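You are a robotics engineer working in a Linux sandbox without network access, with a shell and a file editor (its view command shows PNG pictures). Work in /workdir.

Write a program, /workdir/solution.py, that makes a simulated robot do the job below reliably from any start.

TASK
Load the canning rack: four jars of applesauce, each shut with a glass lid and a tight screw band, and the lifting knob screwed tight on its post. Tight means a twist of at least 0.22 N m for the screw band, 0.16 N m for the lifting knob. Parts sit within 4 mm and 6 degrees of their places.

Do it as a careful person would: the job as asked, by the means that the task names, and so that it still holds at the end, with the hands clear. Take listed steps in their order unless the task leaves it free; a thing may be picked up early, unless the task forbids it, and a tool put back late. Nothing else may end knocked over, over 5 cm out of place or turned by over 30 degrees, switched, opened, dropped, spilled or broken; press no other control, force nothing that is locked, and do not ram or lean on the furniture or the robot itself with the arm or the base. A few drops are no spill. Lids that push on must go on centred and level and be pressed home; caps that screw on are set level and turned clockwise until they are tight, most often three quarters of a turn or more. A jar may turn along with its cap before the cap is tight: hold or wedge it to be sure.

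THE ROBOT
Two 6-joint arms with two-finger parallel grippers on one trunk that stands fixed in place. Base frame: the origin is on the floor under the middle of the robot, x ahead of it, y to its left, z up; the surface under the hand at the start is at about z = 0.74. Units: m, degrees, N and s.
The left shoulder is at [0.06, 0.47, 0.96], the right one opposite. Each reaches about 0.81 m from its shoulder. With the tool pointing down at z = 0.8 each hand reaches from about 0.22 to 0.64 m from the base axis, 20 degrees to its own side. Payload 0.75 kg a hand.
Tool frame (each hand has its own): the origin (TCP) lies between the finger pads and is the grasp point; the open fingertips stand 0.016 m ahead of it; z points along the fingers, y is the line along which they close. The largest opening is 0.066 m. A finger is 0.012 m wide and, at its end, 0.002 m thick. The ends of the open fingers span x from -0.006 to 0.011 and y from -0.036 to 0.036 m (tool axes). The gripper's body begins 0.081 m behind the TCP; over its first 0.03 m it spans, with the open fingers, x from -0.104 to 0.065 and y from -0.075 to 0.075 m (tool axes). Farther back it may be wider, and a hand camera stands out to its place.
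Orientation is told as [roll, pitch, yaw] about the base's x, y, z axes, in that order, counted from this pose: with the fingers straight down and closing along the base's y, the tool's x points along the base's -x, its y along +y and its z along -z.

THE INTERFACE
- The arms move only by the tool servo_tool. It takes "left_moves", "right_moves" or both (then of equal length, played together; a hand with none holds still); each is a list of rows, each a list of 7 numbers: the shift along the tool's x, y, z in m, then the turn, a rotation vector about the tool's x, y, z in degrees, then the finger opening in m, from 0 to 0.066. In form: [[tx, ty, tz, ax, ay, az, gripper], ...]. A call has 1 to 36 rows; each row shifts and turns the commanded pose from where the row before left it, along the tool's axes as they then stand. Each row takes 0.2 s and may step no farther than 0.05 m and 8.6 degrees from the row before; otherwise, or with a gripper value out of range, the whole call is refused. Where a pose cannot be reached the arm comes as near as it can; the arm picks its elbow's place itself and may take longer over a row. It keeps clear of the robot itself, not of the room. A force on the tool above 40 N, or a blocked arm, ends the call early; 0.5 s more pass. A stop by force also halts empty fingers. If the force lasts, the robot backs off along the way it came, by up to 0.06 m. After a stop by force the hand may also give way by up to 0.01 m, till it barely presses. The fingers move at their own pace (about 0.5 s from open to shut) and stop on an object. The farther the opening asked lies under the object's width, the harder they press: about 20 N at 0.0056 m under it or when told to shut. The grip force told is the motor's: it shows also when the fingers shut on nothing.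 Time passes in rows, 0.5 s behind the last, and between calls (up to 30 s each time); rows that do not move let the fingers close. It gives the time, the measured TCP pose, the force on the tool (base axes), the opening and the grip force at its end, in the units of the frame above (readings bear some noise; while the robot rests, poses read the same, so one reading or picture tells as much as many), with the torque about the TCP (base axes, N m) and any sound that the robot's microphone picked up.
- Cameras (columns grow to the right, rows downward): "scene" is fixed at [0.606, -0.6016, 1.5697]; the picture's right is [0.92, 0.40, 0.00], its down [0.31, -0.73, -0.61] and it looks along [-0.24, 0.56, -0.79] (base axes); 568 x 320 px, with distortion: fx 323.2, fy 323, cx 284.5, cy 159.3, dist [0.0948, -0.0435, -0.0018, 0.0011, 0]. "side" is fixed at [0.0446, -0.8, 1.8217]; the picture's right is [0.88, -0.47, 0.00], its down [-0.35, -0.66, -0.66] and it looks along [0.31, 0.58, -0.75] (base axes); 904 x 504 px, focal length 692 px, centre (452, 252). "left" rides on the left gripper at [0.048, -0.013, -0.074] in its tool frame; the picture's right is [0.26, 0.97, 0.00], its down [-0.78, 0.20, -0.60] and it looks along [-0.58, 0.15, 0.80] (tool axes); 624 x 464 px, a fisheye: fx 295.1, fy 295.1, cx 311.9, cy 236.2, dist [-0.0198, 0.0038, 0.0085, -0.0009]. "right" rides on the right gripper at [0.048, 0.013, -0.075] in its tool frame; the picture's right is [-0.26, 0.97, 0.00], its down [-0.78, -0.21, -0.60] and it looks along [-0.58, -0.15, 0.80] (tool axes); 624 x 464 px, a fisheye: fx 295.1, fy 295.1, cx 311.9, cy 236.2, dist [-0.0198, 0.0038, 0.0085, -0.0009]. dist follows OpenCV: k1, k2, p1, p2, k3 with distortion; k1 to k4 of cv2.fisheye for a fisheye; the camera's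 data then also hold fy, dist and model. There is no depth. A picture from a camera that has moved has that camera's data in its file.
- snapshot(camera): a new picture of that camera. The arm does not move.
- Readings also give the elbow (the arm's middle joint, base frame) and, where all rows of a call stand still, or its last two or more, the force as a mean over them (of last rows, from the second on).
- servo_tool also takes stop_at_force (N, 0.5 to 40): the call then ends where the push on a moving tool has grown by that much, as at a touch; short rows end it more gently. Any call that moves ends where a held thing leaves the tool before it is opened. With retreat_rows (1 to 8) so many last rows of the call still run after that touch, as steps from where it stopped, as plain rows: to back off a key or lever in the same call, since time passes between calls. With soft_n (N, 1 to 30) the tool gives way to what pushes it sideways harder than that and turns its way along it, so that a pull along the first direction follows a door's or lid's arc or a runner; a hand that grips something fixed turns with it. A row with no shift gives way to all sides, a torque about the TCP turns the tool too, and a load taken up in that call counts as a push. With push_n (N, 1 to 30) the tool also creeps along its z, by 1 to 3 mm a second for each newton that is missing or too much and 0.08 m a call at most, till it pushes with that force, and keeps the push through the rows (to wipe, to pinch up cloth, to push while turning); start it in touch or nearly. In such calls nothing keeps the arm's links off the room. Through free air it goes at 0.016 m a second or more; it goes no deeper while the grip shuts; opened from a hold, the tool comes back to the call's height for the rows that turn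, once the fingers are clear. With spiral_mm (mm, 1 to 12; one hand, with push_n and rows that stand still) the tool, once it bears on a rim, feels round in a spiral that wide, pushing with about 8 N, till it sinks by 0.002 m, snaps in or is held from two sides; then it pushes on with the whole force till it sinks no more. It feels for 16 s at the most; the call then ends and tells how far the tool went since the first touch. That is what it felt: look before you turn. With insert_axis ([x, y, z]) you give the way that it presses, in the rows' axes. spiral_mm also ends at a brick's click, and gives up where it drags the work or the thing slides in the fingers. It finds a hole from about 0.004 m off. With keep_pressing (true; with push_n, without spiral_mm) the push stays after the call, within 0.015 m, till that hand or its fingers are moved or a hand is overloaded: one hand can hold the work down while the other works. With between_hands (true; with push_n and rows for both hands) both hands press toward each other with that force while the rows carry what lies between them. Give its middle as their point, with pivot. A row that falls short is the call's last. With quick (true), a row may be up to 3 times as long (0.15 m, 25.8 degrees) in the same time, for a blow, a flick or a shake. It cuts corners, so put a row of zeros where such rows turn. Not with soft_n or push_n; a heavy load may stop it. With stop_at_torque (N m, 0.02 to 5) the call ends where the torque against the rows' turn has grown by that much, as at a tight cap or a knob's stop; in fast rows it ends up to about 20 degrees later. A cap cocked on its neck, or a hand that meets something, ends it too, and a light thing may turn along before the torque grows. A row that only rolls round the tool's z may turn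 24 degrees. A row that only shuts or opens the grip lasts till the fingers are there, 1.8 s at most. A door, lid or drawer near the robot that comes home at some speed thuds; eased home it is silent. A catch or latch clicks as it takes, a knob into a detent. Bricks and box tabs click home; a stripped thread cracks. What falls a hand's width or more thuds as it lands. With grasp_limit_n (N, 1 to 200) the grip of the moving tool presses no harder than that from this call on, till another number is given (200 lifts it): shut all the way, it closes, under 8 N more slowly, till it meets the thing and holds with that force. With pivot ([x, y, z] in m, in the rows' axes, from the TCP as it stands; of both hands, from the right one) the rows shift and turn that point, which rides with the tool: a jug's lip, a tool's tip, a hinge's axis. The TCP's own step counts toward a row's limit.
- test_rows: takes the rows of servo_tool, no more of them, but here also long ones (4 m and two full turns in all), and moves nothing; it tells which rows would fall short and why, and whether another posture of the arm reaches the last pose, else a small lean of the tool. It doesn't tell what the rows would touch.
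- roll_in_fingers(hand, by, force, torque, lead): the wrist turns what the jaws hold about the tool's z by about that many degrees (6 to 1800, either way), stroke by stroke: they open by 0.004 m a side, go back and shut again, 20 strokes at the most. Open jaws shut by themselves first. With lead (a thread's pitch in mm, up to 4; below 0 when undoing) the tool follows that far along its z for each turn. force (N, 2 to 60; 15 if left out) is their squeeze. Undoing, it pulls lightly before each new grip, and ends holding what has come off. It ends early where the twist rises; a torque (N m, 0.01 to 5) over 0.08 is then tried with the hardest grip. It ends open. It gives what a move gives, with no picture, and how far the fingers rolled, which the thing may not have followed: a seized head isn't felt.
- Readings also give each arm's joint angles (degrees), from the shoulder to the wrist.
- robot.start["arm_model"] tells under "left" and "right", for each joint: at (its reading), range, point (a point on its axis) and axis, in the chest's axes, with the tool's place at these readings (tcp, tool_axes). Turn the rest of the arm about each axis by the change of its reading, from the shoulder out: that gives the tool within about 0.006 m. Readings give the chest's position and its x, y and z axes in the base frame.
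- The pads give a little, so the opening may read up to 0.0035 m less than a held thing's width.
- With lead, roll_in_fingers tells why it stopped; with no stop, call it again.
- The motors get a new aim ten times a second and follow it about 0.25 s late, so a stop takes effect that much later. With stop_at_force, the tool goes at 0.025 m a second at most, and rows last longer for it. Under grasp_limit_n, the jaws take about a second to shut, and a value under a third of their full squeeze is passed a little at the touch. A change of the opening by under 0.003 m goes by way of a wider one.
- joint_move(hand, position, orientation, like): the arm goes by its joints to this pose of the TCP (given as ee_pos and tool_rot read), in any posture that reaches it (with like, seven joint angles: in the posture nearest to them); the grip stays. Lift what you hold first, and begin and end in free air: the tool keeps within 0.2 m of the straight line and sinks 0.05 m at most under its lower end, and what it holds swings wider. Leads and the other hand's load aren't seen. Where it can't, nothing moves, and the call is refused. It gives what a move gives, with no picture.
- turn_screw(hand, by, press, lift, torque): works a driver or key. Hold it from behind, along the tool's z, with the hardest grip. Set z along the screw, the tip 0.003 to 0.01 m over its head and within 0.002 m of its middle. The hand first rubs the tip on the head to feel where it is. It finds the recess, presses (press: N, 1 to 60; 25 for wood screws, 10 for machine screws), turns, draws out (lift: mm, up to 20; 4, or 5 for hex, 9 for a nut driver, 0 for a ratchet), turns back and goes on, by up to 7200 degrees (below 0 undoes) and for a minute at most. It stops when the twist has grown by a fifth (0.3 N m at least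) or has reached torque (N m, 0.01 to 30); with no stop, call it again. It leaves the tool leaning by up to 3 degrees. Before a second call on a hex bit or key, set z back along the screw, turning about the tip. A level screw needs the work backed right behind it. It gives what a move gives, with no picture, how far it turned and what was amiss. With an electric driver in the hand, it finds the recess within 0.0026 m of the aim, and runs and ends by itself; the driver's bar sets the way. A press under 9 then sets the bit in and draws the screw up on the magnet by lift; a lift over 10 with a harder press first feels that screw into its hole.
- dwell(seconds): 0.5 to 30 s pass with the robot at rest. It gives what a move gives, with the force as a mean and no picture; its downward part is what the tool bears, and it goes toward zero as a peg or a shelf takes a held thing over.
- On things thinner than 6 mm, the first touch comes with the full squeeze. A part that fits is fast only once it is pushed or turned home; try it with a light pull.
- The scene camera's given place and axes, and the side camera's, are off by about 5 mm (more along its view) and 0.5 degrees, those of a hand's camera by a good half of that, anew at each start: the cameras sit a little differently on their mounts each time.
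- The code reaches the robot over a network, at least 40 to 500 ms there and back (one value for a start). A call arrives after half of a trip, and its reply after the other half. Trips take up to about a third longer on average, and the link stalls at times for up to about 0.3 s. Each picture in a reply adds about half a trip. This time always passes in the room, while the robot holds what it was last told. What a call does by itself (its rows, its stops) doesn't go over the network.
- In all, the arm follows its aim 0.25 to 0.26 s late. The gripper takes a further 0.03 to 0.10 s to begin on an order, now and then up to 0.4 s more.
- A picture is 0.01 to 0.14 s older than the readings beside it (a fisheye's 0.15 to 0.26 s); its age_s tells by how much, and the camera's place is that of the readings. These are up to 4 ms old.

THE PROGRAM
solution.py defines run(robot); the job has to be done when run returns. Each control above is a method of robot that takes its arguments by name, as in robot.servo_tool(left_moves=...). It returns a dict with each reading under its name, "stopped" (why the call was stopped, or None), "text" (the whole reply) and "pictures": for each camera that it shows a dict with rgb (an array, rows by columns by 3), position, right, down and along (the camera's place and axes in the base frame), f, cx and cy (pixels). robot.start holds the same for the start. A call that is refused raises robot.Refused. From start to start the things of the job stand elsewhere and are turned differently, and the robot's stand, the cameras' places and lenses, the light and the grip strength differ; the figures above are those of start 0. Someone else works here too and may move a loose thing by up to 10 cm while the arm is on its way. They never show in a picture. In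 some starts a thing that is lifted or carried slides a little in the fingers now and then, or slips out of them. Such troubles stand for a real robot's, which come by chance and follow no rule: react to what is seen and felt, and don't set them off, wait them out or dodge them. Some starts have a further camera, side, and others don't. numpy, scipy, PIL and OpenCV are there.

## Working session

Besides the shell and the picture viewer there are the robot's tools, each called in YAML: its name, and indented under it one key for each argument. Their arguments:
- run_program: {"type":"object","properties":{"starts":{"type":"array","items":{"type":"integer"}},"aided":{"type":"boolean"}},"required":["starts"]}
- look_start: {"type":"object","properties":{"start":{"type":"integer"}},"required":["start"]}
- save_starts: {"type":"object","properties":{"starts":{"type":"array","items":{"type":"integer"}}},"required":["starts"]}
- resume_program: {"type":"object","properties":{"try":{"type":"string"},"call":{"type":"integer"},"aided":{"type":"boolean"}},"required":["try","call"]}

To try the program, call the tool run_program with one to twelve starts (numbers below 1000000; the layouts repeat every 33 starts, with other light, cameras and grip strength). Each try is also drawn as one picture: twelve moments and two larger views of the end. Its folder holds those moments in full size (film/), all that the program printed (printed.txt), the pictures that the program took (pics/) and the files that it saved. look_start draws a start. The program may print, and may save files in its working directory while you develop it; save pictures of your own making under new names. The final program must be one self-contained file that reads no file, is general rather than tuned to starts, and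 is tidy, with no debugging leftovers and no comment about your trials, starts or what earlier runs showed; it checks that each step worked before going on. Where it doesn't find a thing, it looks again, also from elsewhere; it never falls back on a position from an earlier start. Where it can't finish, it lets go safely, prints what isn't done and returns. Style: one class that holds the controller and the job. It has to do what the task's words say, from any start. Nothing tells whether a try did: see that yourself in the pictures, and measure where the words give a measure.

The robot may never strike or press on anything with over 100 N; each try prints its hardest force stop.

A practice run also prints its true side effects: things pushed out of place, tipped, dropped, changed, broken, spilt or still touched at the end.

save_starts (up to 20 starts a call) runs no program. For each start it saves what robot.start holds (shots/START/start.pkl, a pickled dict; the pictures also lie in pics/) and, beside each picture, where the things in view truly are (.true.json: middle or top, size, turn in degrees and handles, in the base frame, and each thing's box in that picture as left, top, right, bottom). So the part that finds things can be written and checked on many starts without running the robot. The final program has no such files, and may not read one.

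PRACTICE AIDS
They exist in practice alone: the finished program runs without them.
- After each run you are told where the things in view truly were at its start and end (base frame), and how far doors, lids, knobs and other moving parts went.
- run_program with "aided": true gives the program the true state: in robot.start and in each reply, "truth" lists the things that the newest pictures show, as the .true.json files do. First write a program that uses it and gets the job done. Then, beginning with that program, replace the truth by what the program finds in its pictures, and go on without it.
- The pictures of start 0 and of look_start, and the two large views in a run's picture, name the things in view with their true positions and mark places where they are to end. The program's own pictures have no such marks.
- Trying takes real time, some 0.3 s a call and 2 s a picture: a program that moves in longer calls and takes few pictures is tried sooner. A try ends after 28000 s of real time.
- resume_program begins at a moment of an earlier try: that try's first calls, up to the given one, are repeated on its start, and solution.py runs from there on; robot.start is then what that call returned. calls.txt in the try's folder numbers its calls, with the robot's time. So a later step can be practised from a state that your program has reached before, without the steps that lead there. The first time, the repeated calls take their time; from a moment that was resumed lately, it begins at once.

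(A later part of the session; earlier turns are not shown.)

```bash
cd /workdir && sed -n 1,420p src/c_job.py
```

```text
# Poses are given for the left hand and mirrored for the right one. A viewpoint is x, y, z, tilt and turn outward.
PARK, FLIP = np.array([0.27, 0.42, 1.0]), np.array([0.594, 0.337, 1.0])
VIEWPOINTS = [(0.46, 0.30, 1.0, -25, -75), (0.54, 0.26, 0.94, -25, -75), (0.54, 0.30, 1.0, 20, -25),
              (0.58, 0.26, 1.0, 20, 25), (0.50, 0.26, 1.0, -25, 75), (0.46, 0.26, 0.94, -25, 0),
              (0.30, 0.18, 1.0, -25, -25), (0.34, 0.06, 1.0, 0, 25)]
# Where a thing lies in the tool frame when the camera looks at it: ahead of the fingers, or beside what they hold.
AHEAD, BESIDE = np.array([0.022, 0, 0.07]), np.array([0.041, 0, 0.082])
# Leans of the hand with which it looks again where glare hides a thing.
GLANCES = np.array([(0, 0, 0), (0, 18, 0), (20, 0, 0), (-20, 0, 0)])
# Leans of the hand from which it measures a lid's slant.
GAUGE_LEANS = np.array([(25, 0, 0), (-25, 0, 0), (0, 0, 0)])
# The stances in which a hand may hold a thing: turns from the arm's bearing, and tilts.
YAWS, TILTS = np.meshgrid(np.arange(-120, 121, 10), np.arange(0, 61, 5))
UPRIGHT_REACH = 0.56
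# How far the hand's outline has to stay from other things in an ordinary stance, and in a bold one.
LEAST_GAP = {False: 0.001, True: -0.008}
WRIST_RANGE = 160
# The left hand holds a hanging jar this far above its foot, and waits for it this far back.
SIDE_HOLD, STANDOFF = 0.028, 0.09
# The right hand turns a band with its grasp point this far above the jar's foot, clear of the glass.
BAND_HOLD = 0.079
MAX_FAILURES = 20
# Twists (N m) read at the wrist, friction included: enough where the fingers can give no more, and plenty.
TWISTS = {"shut": (0.28, 0.38), "knob": (0.22, 0.30)}
# Where a part is tried in turn when it does not sink into its place.
SEARCH = np.array([(0, 0, 0), (0, 0, 0), (-2, 0, 0), (0, -2, 0), (2, 0, 0), (0, 2, 0)]) / 1000


def grip_pose(kind, at, axes, yaw, tilt):
    """The tool pose that holds a part in this stance."""
    part = PARTS[kind]
    tool = axes @ pointing(yaw, tilt)
    sin, cos = np.sin(np.radians(tilt)), np.cos(np.radians(tilt))
    lead = 0.007 * sin if kind in ("shut", "knob") else 0.004 + 0.003 * sin
    point = np.stack([lead, 0 * lead, 0.016 - (part.depth - (0.011 - lead) * sin) / cos], -1)
    return at + part.hold * axes[:, 2] - (tool @ point[..., None])[..., 0], tool


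def level_pose(hand):
    """The pose in which a hand, pointing level, lets its wrist bend the other way."""
    position = FLIP * [1, SIDE[hand], 1]
    return position, pointing(bearing(hand, position), 90)


def aloft(position, axes):
    """The pose high above a level hand, and a little behind it."""
    return np.append(position[:2], FLIP[2]) - 0.03 * axes[:, 2], axes


def jaws_for(kind):
    return min(OPEN, PARTS[kind].width + 0.018)


def top_of(thing):
    return thing.at + Z * PARTS[thing.kind].height


def is_sure(thing):
    """Whether a thing has been seen more than once, or from close by."""
    return thing.sightings > 1 or thing.range < 0.22


def is_same(thing, found):
    alike = thing.kind == found.kind or {thing.kind, found.kind} <= set(JARS)
    return alike and length((thing.at - found.at)[:2]) < 0.025


def middle_of(thing):
    return thing.at + thing.axes[:, 2] * PARTS[thing.kind].height / 2


def solid_of(thing):
    """The upright cylinder (x, y, radius, top) that holds a thing."""
    points, middle = envelope(thing), middle_of(thing)[:2]
    return *middle, length(points[:, :2] - middle).max(), points[:, 2].max()


def seat(base, offset, sink, slack, cost=0.0):
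    """A place for a part's foot, which goes with its base. The part sinks into it, but for some slack."""
    return Record(base=base, offset=offset, sink=sink, slack=slack, cost=cost)


def on_table(at, cost=0.0):
    return seat(Record(kind="table", at=at, axes=np.eye(3)), np.zeros(3), 0.005, 0.007, cost)


def place_of(goal):
    return goal.base.at + goal.base.axes @ goal.offset


def distance_to_line(points, start, end):
    share = np.clip((points - start) @ (end - start) / ((end - start) @ (end - start) + 1e-12), 0, 1)
    return length((points - start - share[..., None] * (end - start))[..., :2])


class CanningJob:
    """The controller and the job. A step that cannot go on raises RuntimeError."""

    def __init__(self, robot):
        self.robot, self.reading = robot, robot.start
        self.arms = {hand: Record(error=ERROR_MEAN, opening=OPEN, held=None, parked=False) for hand in SIDE}
        for hand, arm in self.arms.items():
            picture = robot.start["pictures"][hand]
            position, axes = forward(hand, self.joints(hand))
            arm.camera = Record(eye=(picture["position"] - position) @ axes, dist=np.array(picture["dist"]),
                                axes=axes.T @ np.transpose([picture[name] for name in ("right", "down", "along")]),
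                                focal=np.array([picture["f"], picture["fy"]]),
                                centre=np.array([picture["cx"], picture["cy"]]))
            self.resync(hand)
        self.things, self.fallen, self.obstacles = [], [], []
        self.rack = self.hoist = self.squared = None
        self.clear_maps()
        self.calibrated = self.mapped = self.astray = self.knob_on = self.knob_tight = False
        # Plans are varied by chance, the more the more steps have lately failed.
        self.chance, self.unease = np.random.default_rng(0), 0.0

    # Moving an arm

    def joints(self, hand):
        axes = Rotation.from_euler("xyz", self.reading[hand + "_tool_rot"], degrees=True).as_matrix() @ DOWN
        bend = 1 if self.reading[hand + "_joint angles"][5] > 0 else -1
        return inverse(hand, np.array(self.reading[hand + "_ee_pos"]), axes, bend)

    def pose(self, hand):
        return true_pose(hand, self.joints(hand), self.arms[hand].error)

    def upright(self, hand):
        """The tool's axes, set to point straight down."""
        axes = self.pose(hand)[1]
        return leaning(-axes[:, 2]).T @ axes

    def posture(self, hand, position, axes, bend=None):
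        """The joint readings at which the tool truly has this pose."""
        error = self.arms[hand].error
        q = inverse(hand, position - error[6:9] / 1000, axes, bend or np.sign(self.joints(hand)[4]))
        return q - joint_error(q, error)

    def resync(self, hand, q=None):
        """Take the command to lie in the middle of the friction band round a posture."""
        arm = self.arms[hand]
        arm.bias, arm.play = np.zeros(6), np.zeros(6)
        arm.command = self.command_for(hand, self.joints(hand) if q is None else q, 0)

    def command_for(self, hand, q, play):
        middle, half = friction_band(q)
        position, axes = forward(hand, q - middle + play * half)
        bias = self.arms[hand].bias
        return position - bias[:3], turn(-bias[3:]) @ axes

    def rows_to(self, hand, position, axes):
        arm = self.arms[hand]
        (start, posed), arm.command = arm.command, (position, axes)
        twist = turn_of(posed.T @ axes)
        count = int(max(length(position - start) / 0.049, length(twist) / 8.5)) + 1
        return [[*(position - start) / count @ posed @ turn(twist * i / count), *twist / count, arm.opening]
                for i in range(count)]

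    def send(self, hand, rows, **limits):
        """Play rows; tells whether a rising twist has ended them."""
        for first in range(0, len(rows), 36):
            moves = {hand + "_moves": np.array(rows[first:first + 36], float).tolist()}
            self.reading = self.robot.servo_tool(**moves, **limits)
            stopped = self.reading["stopped"] or "out of reach" in self.reading["text"] and "a pose is out of reach"
            if stopped:
                self.resync(hand)
                if "torque" in stopped and "stop_at_torque" in limits:
                    return True
                raise RuntimeError(stopped)
        return False

    def follow(self, hand, postures, learn=0.0):
        """Lead the joints through their friction along some postures, and learn a share of the final miss."""
        arm, last, rows = self.arms[hand], self.joints(hand), []
        arm.parked = False
        for q in paced([last, *postures]):
            arm.play = np.clip(arm.play + (q - last) / 0.06, -1, 1)
            if not rows:
                rows += self.rows_to(hand, *self.command_for(hand, last, arm.play))
            rows, last = rows + self.rows_to(hand, *self.command_for(hand, q, arm.play)), q
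        rows += [[0] * 6 + [arm.opening]] * 2 + self.rows_to(hand, *self.command_for(hand, last, 0))
        self.send(hand, rows)
        (position, axes), (goal, posed) = forward(hand, self.joints(hand)), forward(hand, last)
        limit = np.repeat([0.02, 3.5], 3)
        arm.bias = np.clip(arm.bias + learn * np.append(position - goal, turn_of(axes @ posed.T)), -limit, limit)

    def move(self, hand, position, axes, step=0.02):
        """Go in a straight line, and ease into its end."""
        start, posed = self.pose(hand)
        twist = turn_of(posed.T @ axes)
        count = int(max(length(position - start) / step, length(twist) / 6)) + 1
        shares = np.append(np.arange(1, count), [count - 0.4, count - 0.12, count])[:, None] / count
        self.follow(hand, self.posture(hand, start + shares * (position - start), posed @ turn(shares * twist)))

    def settle(self, hand, position, axes, tolerance, back=0.012 * Z):
        """Come to a pose from the same side, again and again, until the hand rests close enough to it."""
        q = self.posture(hand, position, axes)
        away = self.posture(hand, position + back, axes) - q
        away = np.where(away < -0.05, -1, 1) * np.maximum(abs(away), [0.5, 0.8, 0.8, 1, 1, 1])
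        for learn in (0.9, 0.7, 0.6, 0.5, 0.5, 0.5):
            self.follow(hand, q + np.outer([1, 1, 0.7, 0.4, 0.15, 0], away), learn)
            miss = self.pose(hand)[0] - position
            if length(np.cross(miss, unit(back))) < tolerance and length(miss) < 0.003:
                return

    def push(self, hand):
        """The force with which a hand bears down."""
        return self.reading[hand + "_contact_force"][2]

    def lower(self, hand, position, axes):
        """Go down to a pose, with a light push if the hand sticks; tells how far above it the hand rests."""
        self.move(hand, position, axes, 0.003)
        short = self.pose(hand)[0][2] - position[2]
        if short > 0.0015 and self.push(hand) < 8:
            self.move(hand, position - Z * min(short, 0.004), axes, 0.003)
        return self.pose(hand)[0][2] - position[2]

    def reach_down(self, hand, position, axes):
        """Go down to a pose in free air, anew if the hand rests too high or too low; tells how far above it is."""
        aim = position
        for tries in range(4):
            if tries:
                self.move(hand, position + Z * 0.01, axes)
            self.move(hand, aim, axes, 0.003)
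            miss = self.pose(hand)[0][2] - position[2]
            if abs(miss) < 0.0025 or miss > 0 and self.push(hand) > 10:
                break
            aim = aim - Z * np.clip(0.6 * miss, -0.003, 0.003)
        return miss

    def roll(self, hand, angle, step=24, **limits):
        """Turn the wrist, clockwise from above; tells whether a rising twist has stopped it."""
        arm, count = self.arms[hand], int(abs(angle) / step) + 1
        arm.command = arm.command[0], arm.command[1] @ about(Z, angle)
        return self.send(hand, [[0, 0, 0, 0, 0, angle / count, arm.opening]] * count, **limits)

    def set_jaws(self, hand, opening, force=200):
        self.arms[hand].opening = opening
        self.send(hand, [[0] * 6 + [opening]] * 2, grasp_limit_n=force)

    def width(self, hand):
        return self.reading[hand + "_grip_width"]

    def holds(self, hand, kind, slack=0.003):
        return self.arms[hand].opening == 0 and abs(self.width(hand) - PARTS[kind].width) < slack

    def grip(self, hand, kind, slack=0.003):
        self.set_jaws(hand, 0, 20 if kind == "lid" else 200)
        if not self.holds(hand, kind, slack):
            raise RuntimeError(f"the {hand} hand has missed the {kind}")

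    def swing(self, hand, position, axes, bend):
        """Go by the joints, in free air; only so can the wrist bend the other way."""
        q = self.posture(hand, position, axes, bend)
        position, axes = forward(hand, q - friction_band(q)[0])
        self.reading = self.robot.joint_move(
            hand=hand, position=position.tolist(), like=[-SIDE[hand] * q[0], q[1], 0, q[2], 0, q[4], 0],
            orientation=Rotation.from_matrix(axes @ DOWN).as_euler("xyz", degrees=True).tolist())
        self.arms[hand].parked = False
        self.resync(hand, None if self.reading["stopped"] else q)
        if self.reading["stopped"]:
            raise RuntimeError(self.reading["stopped"])

    # Keeping clear

    def gap(self, points, without=()):
        """How far each set of points stays from the platform and from the things on the table."""
        solids = [solid_of(thing) for thing in self.things + self.fallen if not any(thing is other for other in without)]
        if self.rack and not any(self.rack is other for other in without):
            solids += [(*self.rack.at[:2], RACK_RADIUS, TABLE + WELL_RIM), (*self.rack.at[:2], 0.012, TABLE + POST_TOP)]
        solids = np.reshape(solids + self.obstacles, (-1, 4))
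        low, high = points.reshape(-1, 3).min(0), points.reshape(-1, 3).max(0)
        away = length(np.clip(solids[:, :2], low[:2], high[:2]) - solids[:, :2]) - solids[:, 2]
        gaps = np.minimum(np.maximum(points[..., 0] - PLATFORM[0], points[..., 2] - PLATFORM[1]).min(-1), 0.05)
        for x, y, radius, top in solids[np.maximum(away, low[2] - solids[:, 3]) < 0.05]:
            beside = np.sqrt((points[..., 0] - x) ** 2 + (points[..., 1] - y) ** 2) - radius
            gaps = np.minimum(gaps, np.maximum(beside, points[..., 2] - top).min(-1))
        return gaps

    def is_clear(self, hand, position, axes):
        """Whether the hand and its load are well clear of everything in all these poses."""
        arm = self.arms[hand]
        points = hand_points(arm.opening or self.width(hand))
        points = placed(np.vstack([points, envelope(arm.held)]) if arm.held else points, position, axes)
        return points[..., 2].min() > TABLE + 0.022 and self.gap(points).min() > (0.013 if arm.held else 0.018)

    def route(self, hand, position, axes):
        """Postures that go up, across and down, as low as is clear; a jar rather goes round things than over."""
        arm, ends = self.arms[hand], (self.pose(hand), (position, axes))

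        def raised(end, height):
            point = np.append(end[0][:2], max(height, end[0][2]))
            return self.posture(hand, point, within_reach(hand, point, end[1]))

        low = min(end[0][2] for end in ends)
        if not arm.held and length((position - ends[0][0])[:2]) > 0.1:
            low = max(low, TABLE + POST_TOP + 0.035)
        aside = unit(np.cross(Z, position - ends[0][0]))
        bulges = (0, 0.04, -0.04, 0.08, -0.08) if arm.held and arm.held.kind in JARS else (0,)
        for level, bulge in product(np.arange(low, max(low + 0.01, 1.05), 0.012), bulges):
            first, last = (raised(end, level) for end in ends)
            middle, posed = true_pose(hand, (first + last) / 2, arm.error)
            via = middle + bulge * aside
            bent = self.posture(hand, via, posed)
            if bulge and (bent[2] < 35 or on_map(ring_mean(np.float32(self.ground), 0, 0.05), via[None]) < 0.6):
                continue
            sweep = length(position - ends[0][0]) / (0.028 if arm.held else 0.04), abs(last - first).max() / 7
            share = np.linspace(0, 1, int(max(sweep) + 30 * abs(bulge)) + 3)[:, None]
            across = first + share * (last - first) + 4 * share * (1 - share) * (bent - (first + last) / 2)
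            if self.is_clear(hand, *true_pose(hand, across, arm.error)):
                break
        up, down = ([raised(end, height) for height in np.arange(end[0][2], level, 0.02)] for end in ends)
        return [*up[1:], *across, *down[::-1]]

    def travel(self, hand, position, axes):
        self.follow(hand, self.route(hand, position, axes))

    def park(self, hand):
        if not self.arms[hand].parked:
            position = PARK * [1, SIDE[hand], 1]
            axes = pointing(bearing(hand, position))
            if self.joints(hand)[4] > 0:
                self.travel(hand, position, axes)
            else:
                self.travel(hand, *aloft(*self.pose(hand)))
                self.travel(hand, *level_pose(hand))
            self.swing(hand, position, axes, 1)
            self.arms[hand].parked = True

    def use(self, hand):
        """Make room for one hand by parking the other."""
        self.park("left" if hand == "right" else "right")

    # Seeing

    def snapshot(self, hand):
        rgb = self.robot.snapshot(camera=hand)["pictures"][hand]["rgb"]
        return Record(hand=hand, rgb=rgb, q=self.joints(hand), opening=self.width(hand))

    def close_view(self, shot):
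        """A picture as a view in the tool frame."""
        arm = self.arms[shot.hand]
        view = Record(**vars(shot), **vars(arm.camera), shades=shades(shot.rgb, arm.table))
        rows, columns = np.indices(shot.rgb.shape[:2])
        view.clear = np.uint8(np.hypot(columns - view.centre[0], rows - view.centre[1]) < 1.03 * view.focal[0])
        view.clear[:3] = view.clear[-3:] = view.clear[:, :3] = view.clear[:, -3:] = 0
        return view

    def view_of(self, shot):
        """A picture as a view in the base frame, less the fingers and what they hold, which is measured anew."""
        arm, view = self.arms[shot.hand], self.close_view(shot)
        hide_fingers(view, shot.opening)
        if arm.held:
            fit = trace_held(view, arm.held)
            arm.held.score = fit.score
            if fit.score > 0.5:
                arm.held.at, arm.held.axes = fit.at, fit.axes
            hide(view, envelope(arm.held, 0.002))
        position, axes = true_pose(shot.hand, shot.q, arm.error)
        axes = axes @ turn([*arm.error[9:], 0])
        view.tool, view.eye, view.axes = (position, axes), position + axes @ view.eye, axes @ view.axes
        return view

    def less_jars(self, view, but=None):
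        """A view in which the jars and the knob count as hidden too."""
        view = Record(**{**vars(view), "clear": view.clear.copy()})
        for thing in self.known(*JARS, "knob"):
            if thing is not but and (envelope(thing) - view.eye).dot(view.axes[:, 2]).min() > 0:
                hide(view, envelope(thing, 0.002))
        return view

    def clear_maps(self):
        """The cells that have been seen bare, those where nothing can stand, and those of the table as a whole."""
        self.ground, self.blocked, self.extent = (np.full(CELLS.shape[:2], value) for value in (False, False, True))

    def note(self, view):
        """Bring the list of things and the table's map up to date."""
        sightings = detect(view)
        for thing in self.things:
            if not any(is_same(thing, found) for found in sightings) and self.misses(view, thing):
                self.lose(thing)
        for found in sightings:
            same = [thing for thing in self.things if is_same(thing, found)]
            if same:
                self.update(same[0], found, view)
            elif self.is_new(found, view):
                self.things.append(found)
        if self.misses_rack(view):
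            self.mapped = False
        bare = cv2.erode(shade_map(view, "bare"), np.ones((3, 3))) * self.less_jars(view).clear
        self.ground |= (from_above(view, 0, bare)[0] > 0.9) & self.extent & ~self.blocked

    def misses(self, view, thing):
        """Whether a close view shows the bare table where a thing's round feature should be."""
        part = PARTS[thing.kind]
        feature = placed(ring(np.mean(part.look.rings[0][1:3]), part.mark), thing.at, thing.axes)
        return length(thing.at - view.eye) < 0.4 and shade_round(self.less_jars(view, thing), "bare", feature).sum() > 60

    def misses_rack(self, view):
        """Whether a view shows the bare table where the rack should be."""
        bare = shade_round(self.less_jars(view), "bare", ring(0.092, PLATE) + self.rack.at)
        return length(self.rack.at - view.eye) < 0.5 and bare.sum() > 13

    def update(self, thing, found, view):
        """Take in another sighting of a thing. What a jar bears is only believed from close above."""
        moved = length((thing.at - found.at)[:2]) > 0.01
        if (thing.kind, found.kind) == ("shut", "banded"):
            ray = top_of(found) - view.eye
            found.kind, found.at = "shut", found.at + ray * (TABLE + PLATE * self.in_rack(found) - found.at[2]) / ray[2]
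        if found.kind != thing.kind and (found.range > 0.3 or lean_of(view.eye - top_of(found)) > 35):
            return
        if thing.gauged and not moved:
            found.at = trace_part(view, "lid", thing.at, thing.axes, (0.003, 0.003, 0.0002), 0.2).at
            found.axes, found.gauged = thing.axes, True
        found.sightings += thing.sightings
        if found.range < max(0.22, thing.range) or moved:
            vars(thing).update(vars(found))
        thing.sightings, thing.view = found.sightings, view
```

```bash
cd /workdir && sed -n 420,810p src/c_job.py
```

```text
    def forget(self, thing):
        self.things = [other for other in self.things if other is not thing]

    def lose(self, thing):
        """Forget a thing that is not seen where it was. If it was sure, keep off its place till the next survey."""
        if is_sure(thing):
            self.obstacles.append(solid_of(thing))
            self.mapped, self.astray = False, True
        self.forget(thing)

    def knows(self, thing):
        return any(thing is other for other in self.things)

    def known(self, *kinds):
        return [thing for thing in self.things if thing.kind in kinds and is_sure(thing)]

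    def is_new(self, found, view):
        """Whether a sighting that fits no known thing is believed.

        Nothing is seen through a jar, and only its sauce, seen from the side, tells a capped jar from a loose cap.
        """
        sight = top_of(found) - view.eye
        passes = [view.eye + sight * (TABLE + z - view.eye[2]) / sight[2] for z in (0.05, 0.075)]
        return (all(distance_to_line(jar.at, *passes) > 0.025 for jar in self.known(*JARS))
                and (found.kind in LOOSE or lean_of(-sight) > 28) and not self.is_fallen(found))

    def is_fallen(self, found):
        """Whether a sighting is only a piece of a thing that lies on its side."""
        return any(length((middle_of(thing) - found.at)[:2]) < 1.7 * PARTS[thing.kind].radius for thing in self.fallen
                   if found.kind != "lid" and (found.kind == "knob") == (thing.kind == "knob"))

    def look(self, hand):
        view = self.view_of(self.snapshot(hand))
        self.note(view)
        return view

    def look_at(self, hand, point, axes, offset):
        """Look with the point at this place in the tool frame, or from as much higher as is clear."""
        for extra in range(0, 60, 3):
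            posed = tipped(hand, point, axes, extra)
            position = point - posed @ offset
            while not self.is_clear(hand, position, posed):
                position = position + Z * 0.006
            if inverse(hand, position, posed)[2] > 30:
                break
        self.travel(hand, position, posed)
        return self.look(hand)

    def inspect(self, hand, thing, axes, offset):
        """Measure a thing from close by. If it is not seen from other sides either, it is forgotten."""
        kind = thing.kind
        for lean in GLANCES:
            view = self.look_at(hand, top_of(thing), axes @ turn(lean), offset + Z * 0.0015 * length(lean))
            if not self.knows(thing):
                break
            if thing.view is view and thing.kind != kind:
                raise RuntimeError(f"the {kind} has turned out to be a {thing.kind} one")
            if thing.view is view:
                return
        self.lose(thing)
        raise RuntimeError(f"the {kind} is not where it was")

    def gauge(self, hand, lid):
        """Measure how high and how level a lid lies."""
        self.use(hand)
        self.set_jaws(hand, OPEN)
        axes = pointing(bearing(hand, lid.at))
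        views = [self.look_at(hand, top_of(lid), axes @ turn(lean), AHEAD) for lean in GAUGE_LEANS]
        fit = trace_lid(views, lid)
        if not fit and self.knows(lid):
            views += [self.look_at(hand, top_of(lid), axes @ turn(lean), AHEAD) for lean in GLANCES[1:] * 0.7]
            fit = trace_lid(views, lid)
        if not fit or not self.knows(lid):
            self.lose(lid)
            raise RuntimeError("the lid is not where it was")
        lid.at, lid.axes, lid.gauged = fit.at, fit.axes, True

    def check_rack(self, view):
        """See that the rack has stayed near its place, and measure it unless a held jar hides most of it."""
        held = self.arms[view.hand].held
        fit = trace([self.less_jars(view)], RACK_SHAPE, self.rack.at, self.rack.axes, (0.004, 0.004, 0.0007), 0.1, 4,
                    reaches=(14, 9, 5, 3, 3))
        if fit.score > 0.47 and fit.seen > 0.2 and not (held and held.kind in JARS):
            self.shift_rack(fit.at, fit.axes)
        if fit.score < 0.3 and fit.seen > 0.4 or self.misses_rack(view):
            self.mapped = False
            raise RuntimeError("the rack is not where it was")

    def shift_rack(self, at, axes):
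        """Give the rack a new pose, and with it all that it bears."""
        at, axes = np.append(at[:2], TABLE), about(Z, np.degrees(np.arctan2(axes[1, 0], axes[0, 0])))
        for thing in filter(self.in_rack, self.things):
            thing.at = at + axes @ self.rack.axes.T @ (thing.at - self.rack.at)
        self.rack.at, self.rack.axes = at, axes

    def inspect_rack(self, hand):
        self.use(hand)
        axes = pointing(bearing(hand, self.rack.at))
        self.check_rack(self.look_at(hand, self.rack.at, axes, np.array([0, 0, 0.16])))

    def survey(self):
        """Look over the whole table with both hands, each time from slightly different places."""
        shots = []
        for hand in sorted(SIDE, key=lambda hand: SIDE[hand] * self.pose(hand)[0][1]):
            self.use(hand)
            for *position, tilt, outward in VIEWPOINTS:
                position = np.multiply(position, [1, SIDE[hand], 1])
                position[:2] += self.calibrated * self.chance.uniform(-0.03, 0.03, 2)
                self.travel(hand, position, pointing(bearing(hand, position) + SIDE[hand] * outward, tilt))
                shots.append(self.snapshot(hand))
        if not self.calibrated:
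            self.learn_arms(shots)
        self.fallen = []
        views = [self.view_of(shot) for shot in shots]
        fit = find_rack([self.less_jars(view) for view in views])
        if fit.score < 0.3:
            raise RuntimeError("the rack is not found")
        self.rack = self.rack or Record(kind="rack", at=fit.at, axes=fit.axes)
        quarters = round(turn_of(fit.axes.T @ self.rack.axes)[2] / 90)
        self.shift_rack(fit.at, fit.axes @ about(Z, 90 * quarters))
        self.clear_maps()
        for view in views:
            self.note(view)
        self.things = [thing for thing in self.things if self.in_rack(thing) or any(thing.view is view for view in views)]
        self.extent, self.blocked = table_outline(self.ground | self.footprints(0.005)), find_board(views)
        self.ground &= self.extent & ~self.blocked
        self.note_fallen(views)
        for view, thing in product(views, self.things + self.fallen):
            hide(view, envelope(thing, 0.004))
        self.obstacles, self.mapped = find_obstacles(views, self.ground, self.footprints(0.02) | self.blocked), True

    def note_fallen(self, views):
        """Look for a jar or a knob that has toppled, if something has gone astray since the last survey."""
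        kinds = ["shut"] * self.astray + ["knob"] * (self.astray and not self.knob_on)
        free = self.extent & ~discs(map(solid_of, self.loaded()))
        self.fallen, self.astray = list(filter(None, (find_fallen(views, kind, free) for kind in kinds))), False
        self.things = [thing for thing in self.things if not self.is_fallen(thing)]

    def search(self, kinds):
        """Look closely at the patches of the table that something unknown covers, till one of these kinds is seen."""
        unknown = self.extent & discs([(*shoulder(hand)[:2], 0.74) for hand in SIDE]) & (abs(CELLS[..., 1]) < 0.45)
        unknown &= ~(self.ground | self.footprints(0.015) | discs(self.obstacles))
        for _ in range(8):
            cover = ring_mean(np.float32(unknown), 0, 0.024) * self.chance.uniform(0.8, 1, unknown.shape)
            if self.loose(kinds) or cover.max() < 0.3:
                return
            point = CELLS.reshape(-1, 3)[cover.argmax()]
            hand = nearer_hand(point)
            self.use(hand)
            self.look_at(hand, point, pointing(bearing(hand, point) + self.chance.uniform(-40, 40)), AHEAD + Z * 0.04)
            unknown &= ~discs([(*point[:2], 0.06)])

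    def learn_arms(self, shots):
        """Learn from the first pictures how each camera sees the table, where it sits, and its arm's errors."""
        for hand, arm in self.arms.items():
            own = [shot for shot in shots if shot.hand == hand]
            arm.table = table_colour([shot.rgb for shot in own])
            fits = [trace([self.close_view(shot)], finger_outlines(shot.opening), np.zeros(3), np.eye(3),
                          (0.01, 0.01, 0.006), 0.005, reaches=(16, 10, 6, 4, 3, 3)) for shot in own]
            arm.camera.eye = arm.camera.eye - np.median([fit.at for fit in fits], 0)
        for slack in (0.02, 0.008):
            sightings = [found for shot in shots for found in detect(self.view_of(shot), slack, LOOSE)]
            if len(sightings) < 10:
                raise RuntimeError("too little is seen on the table")
            for hand, error in calibrate(sightings).items():
                self.arms[hand].error = error
        self.calibrated = True

    # Planning

    def in_rack(self, thing):
        return length((thing.at - self.rack.at)[:2]) < RACK_RADIUS

    def footprints(self, margin):
        circles = [(x, y, radius + margin) for x, y, radius, _ in map(solid_of, self.things + self.fallen)]
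        return discs([(*self.rack.at[:2], RACK_RADIUS + margin), *circles])

    def table_room(self):
        """A map of how far each cell lies from the table's edges and from all that is not to be moved."""
        free = cv2.morphologyEx(np.uint8(self.ground | self.footprints(0.006)), cv2.MORPH_CLOSE, np.ones((7, 7)))
        return cv2.distanceTransform(np.uint8(free & ~self.blocked & ~discs(self.obstacles)), cv2.DIST_L2, 5) * CELL

    def spots(self, thing, movable=()):
        """Places on the table where a thing could stand, and a cost for how cramped each one is."""
        cells = CELLS[::5, ::5].reshape(-1, 3)
        room = np.minimum(on_map(self.table_room(), cells), self.gap(cells[:, None], [thing, *movable]))
        room -= PARTS[thing.kind].radius
        return cells[room > 0.008], 200 * np.clip(0.022 - room[room > 0.008], 0, 1)

    def stance_costs(self, hand, kind, at, axes, without, bold=False):
        """The cost of each stance for holding a part here; infinite where it is out of reach or not clear.

        A bold stance may use up the margins that are otherwise kept.
        """
        position, tool = grip_pose(kind, at, axes, bearing(hand, at) + YAWS, TILTS)
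        low, high = inverse(hand, position, tool), inverse(hand, position + Z * 0.03, tool)
        usable = reachable(low, bold) & reachable(high, bold) & (bold | (TILTS <= 50))
        costs = np.full(YAWS.shape, np.inf)
        if usable.any():
            points, board = hand_points(jaws_for(kind)), cv2.dilate(np.uint8(self.blocked), np.ones((3, 3)))
            body, points = points[:, 2] < -0.03, placed(points, position[usable], tool[usable])
            floor = TABLE + np.maximum(0.004 * (1 - on_map(self.ground, points)), BOARD * on_map(board, points))
            sunk = np.clip(floor - points[..., 2], 0, 1).max(1)
            gap = np.minimum(self.gap(points, without), points[:, body, 2].min(1) - TABLE)
            cost = TILTS[usable] / 12 + (YAWS[usable] / 50) ** 2 + np.clip((45 - high[usable, 2]) / 10, 0, 9) ** 2
            cost += np.clip((0.014 - gap) / 0.005, 0, 9) ** 2 + sunk * 700
            costs[usable] = np.where(gap > LEAST_GAP[bold], cost, np.inf)
        return costs

    def plan(self, thing, goals, upright=False, bold=False):
        """The cheapest way for one hand to take a thing to one of these goals with an unchanged tilt, if any."""
        best = None
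        for hand in SIDE:
            taking = self.stance_costs(hand, thing.kind, thing.at, thing.axes, [thing], bold)
            taking += self.chance.uniform(0, 0.3 + self.unease, taking.shape)
            taking[upright & (TILTS > 0)] = np.inf
            for goal in goals if np.isfinite(taking).any() else ():
                without = [thing, goal.base] if goal.base.kind in JARS or thing.kind == "knob" else [thing]
                putting = self.stance_costs(hand, thing.kind, place_of(goal), np.eye(3), without, bold)
                costs = taking.min(1) + putting.min(1) + goal.cost
                row = costs.argmin()
                if costs[row] < (best.cost if best else np.inf):
                    best = Record(thing=thing, goal=goal, hand=hand, cost=costs[row], bold=bold, tilt=TILTS[row, 0],
                                  take=YAWS[row, taking[row].argmin()], put=YAWS[row, putting[row].argmin()])
        return best

    def relay(self, thing, goals, upright, bold):
        """A plan that takes a thing to a place on the table from which it can reach one of these goals, if any."""
        if not any(np.isfinite(self.stance_costs(hand, thing.kind, thing.at, thing.axes, [thing], bold)).any()
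                   for hand in SIDE):
            return None
        cells, costs = self.spots(thing)
        reach = length((cells - shoulder(nearer_hand(place_of(goals[0]))))[:, :2])
        costs = costs + 10 * length(cells - thing.at) + 100 * np.clip(reach - UPRIGHT_REACH, 0, 1)
        for cell in cells[np.argsort(costs)][::3]:
            plan = self.plan(thing, [on_table(cell)], False, bold)
            pose, (thing.at, thing.axes) = (thing.at, thing.axes), (cell, np.eye(3))
            onward = plan and self.plan(thing, goals[:3], upright)
            thing.at, thing.axes = pose
            if onward:
                return plan
        return None

    def plan_for_any(self, things, goals, upright=False):
        """The cheapest plan for any of these things; failing that, a way by another place, or else a bold plan."""
        for bold in (False, True):
            plans = [plan for plan in (self.plan(thing, goals, upright, bold) for thing in things) if plan]
            if plans:
                return min(plans, key=lambda plan: plan.cost)
            for thing in things if goals else ():
                plan = self.relay(thing, goals, upright, bold)
                if plan:
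                    return plan
        self.mapped = False
        raise RuntimeError(f"no hand can take a {things[0].kind} to its place")

    def plan_lift(self, thing):
        """The hand and the pose in which to take a fallen thing, as much from its top end as can be, if any."""
        yaws, tilts = (np.ravel(grid) for grid in np.meshgrid(np.arange(0, 360, 5), np.arange(35, 91, 5)))
        tools = thing.axes @ pointing(yaws, tilts)
        positions = thing.at + PARTS[thing.kind].hold * thing.axes[:, 2] - tools @ [0.004, 0, 0.005]
        points = placed(hand_points(jaws_for(thing.kind)), positions, tools)
        gaps = np.minimum(self.gap(points, [thing]), 3 * (points[..., 2].min(1) - TABLE))
        costs = np.clip((0.014 - gaps) / 0.005, 0, 9) ** 2 + (tools[:, 2, 1] / 0.15) ** 2
        costs += np.clip(tilts - 55, 0, 90) / 4 + self.chance.uniform(0, self.unease, len(costs))
        best = None
        for hand in SIDE:
            low, high = inverse(hand, positions, tools), inverse(hand, positions + Z * 0.07, tools)
            usable = reachable(low, True) & reachable(high, True) & (gaps > 0) & (abs(tools[:, 2, 1]) < 0.5)
            total = np.where(usable, costs + np.clip((45 - high[:, 2]) / 10, 0, 9) ** 2, np.inf)
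            if total.min() < (best.cost if best else np.inf):
                best = Record(hand=hand, cost=total.min(), position=positions[total.argmin()], axes=tools[total.argmin()])
        return best

    def can_screw_at(self, at, without, spare=0.0):
        """Whether the right hand can turn a band on a jar here and the left hand can hold the jar, with some to spare."""
        position, tool = grip_pose("shut", at, np.eye(3), np.arange(0, 360, 15), np.zeros(24))
        return (length((at - shoulder("right"))[:2]) < UPRIGHT_REACH + 0.014 - spare
                and length(at - shoulder("left")) < 0.78 - spare
                and length((at - self.rack.at)[:2]) > RACK_RADIUS and on_map(self.table_room(), at[None]) > 0.025
                and self.gap(placed(hand_points(OPEN), position, tool), without).min() > 0.002 + spare / 3)

    def rack_goal(self):
        """The nearest place for the rack at which a hand can reach its post from straight above."""
        reach = length((self.rack.at - shoulder(nearer_hand(self.rack.at)))[:2])
        if reach < UPRIGHT_REACH + 0.008:
            return self.rack.at
        goals = np.vstack([ring(UPRIGHT_REACH - 0.005, TABLE, shoulder(hand), count=360) for hand in SIDE])
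        ways = self.rack.at + np.linspace(0.2, 1, 9)[:, None, None] * (goals - self.rack.at)
        lack = np.clip(RACK_RADIUS + 0.005 - on_map(self.table_room(), ways).min(0), 0, 1)
        return goals[np.argmin(length(goals - self.rack.at) + 20 * lack)]

    # Handling

    def approach(self, hand, thing, kind, yaw=0, tilt=0, bold=False):
        """Bring the open hand just above a thing; returns the pose in which to hold it as this kind of part."""
        self.use(hand)
        self.set_jaws(hand, jaws_for(kind))
        yaw = yaw + bearing(hand, thing.at)
        if not thing.gauged:
            self.inspect(hand, thing, thing.axes @ pointing(yaw, tilt), AHEAD)
        part = PARTS[kind]
        above = Z * (part.height - part.hold + part.depth + 0.006)
        position, axes = grip_pose(kind, thing.at, thing.axes, yaw, tilt)
        self.travel(hand, position + above + Z * 0.012, axes)
        for _ in range(3):
            self.settle(hand, position + above, axes, 0.001)
            self.look(hand)
            if not self.knows(thing):
                raise RuntimeError(f"the {kind} has been moved")
            aimed, (position, axes) = position, grip_pose(kind, thing.at, thing.axes, yaw, tilt)
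            if length((position - aimed)[:2]) < 0.0015:
                break
        if self.gap(placed(hand_points(jaws_for(kind)), position, axes), [thing]) < LEAST_GAP[bold] - 0.004:
            raise RuntimeError(f"something stands in the way beside the {kind}")
        return position, axes

    def take_hold(self, hand, kind, position, axes):
        if self.reach_down(hand, position, axes) > 0.0045:
            raise RuntimeError(f"the fingers do not get down beside the {kind}")
        self.grip(hand, kind)

    def take_along(self, hand, thing):
        """Count a thing as part of the hand."""
        position, axes = self.pose(hand)
        self.forget(thing)
        self.arms[hand].held = Record(kind=thing.kind, at=(thing.at - position) @ axes * [1, 0, 1],
                                      axes=axes.T @ thing.axes, score=0.0, refuges=0)

    def let_go(self, hand):
        """Open the hand and draw it up; returns the thing that it held, as it then stands."""
        arm, (position, axes) = self.arms[hand], self.pose(hand)
        held, arm.held = arm.held, None
        self.set_jaws(hand, jaws_for(held.kind) if held else OPEN)
        self.move(hand, position + Z * 0.035, within_reach(hand, position + Z * 0.035, axes), 0.01)
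        if held:
            return Record(kind=held.kind, at=position + axes @ held.at, axes=np.eye(3), range=0.2, sightings=2,
                          view=None, gauged=False)

    def withdraw(self, hand):
        self.let_go(hand)
        self.roll(hand, -self.joints(hand)[5])

    def holding(self, hand, place, axes):
        """The tool pose near these axes in which the held part stands level, with its foot at a place."""
        held = self.arms[hand].held
        level = leaning(axes @ held.axes[:, 2], np.clip(65 - lean_of(-axes[:, 2]), 0, 25)).T @ axes
        posed = within_reach(hand, place + Z * 0.012 - level @ held.at, level)
        return place - posed @ held.at, posed

    def sight_goal(self, hand, goal, axes):
        """Measure a goal and the held part in one picture."""
        part, base = PARTS[self.arms[hand].held.kind], goal.base
        if base.kind in JARS:
            return self.inspect(hand, base, axes, BESIDE)
        view = self.look_at(hand, place_of(goal) + Z * goal.sink, axes, BESIDE + Z * part.hold / 2)
        if base is self.rack:
            return self.check_rack(view)
        covered = 1 - shade_round(view, "bare", ring(part.radius, TABLE, base.at))
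        if self.gap(base.at[None]) < part.radius or not self.mapped and covered.sum() > 8:
            self.shun(base.at)

    def shun(self, place):
        self.blocked |= discs([(*place[:2], 0.02)])
        raise RuntimeError("the place is taken")

    def put_down(self, hand, goal, yaw, tilt):
        """Lower the held part into its goal, and try again close by while it does not sink in."""
        held, base = self.arms[hand].held, goal.base
        axes = pointing(yaw + bearing(hand, place_of(goal)), tilt)
        for tries, aside in enumerate(SEARCH, 1):
            self.sight_goal(hand, goal, axes)
            askew = held.score <= 0.5 or lean_of(axes @ held.axes[:, 2]) > 20
            if not self.holds(hand, held.kind) or askew and (base.kind != "table" or tries > 1):
                raise RuntimeError(f"the {held.kind} has slipped in the fingers")
            above, posed = self.holding(hand, place_of(goal) + aside + Z * (goal.sink + 0.004), axes)
            below = above - Z * (goal.sink + 0.005)
            if held.kind == "lid" and base.kind in JARS:
                # Fingers that reach past the rim would grip the jar too.
                tips = placed(hand_points(self.width(hand)), below, posed)[:, 2].min()
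                below[2] += max(0, base.at[2] + JAR_RIM - 0.001 - tips)
            self.travel(hand, above + Z * 0.012, posed)
            self.settle(hand, above, posed, 0.003 if base.kind == "table" else 0.0008)
            if self.lower(hand, below, posed) < goal.slack and self.sits(hand, base):
                return
            self.move(hand, above + Z * 0.004, posed)
            if base.kind == "table" and tries > 1:
                self.shun(base.at)
        raise RuntimeError(f"the {held.kind} does not go into its place")
```

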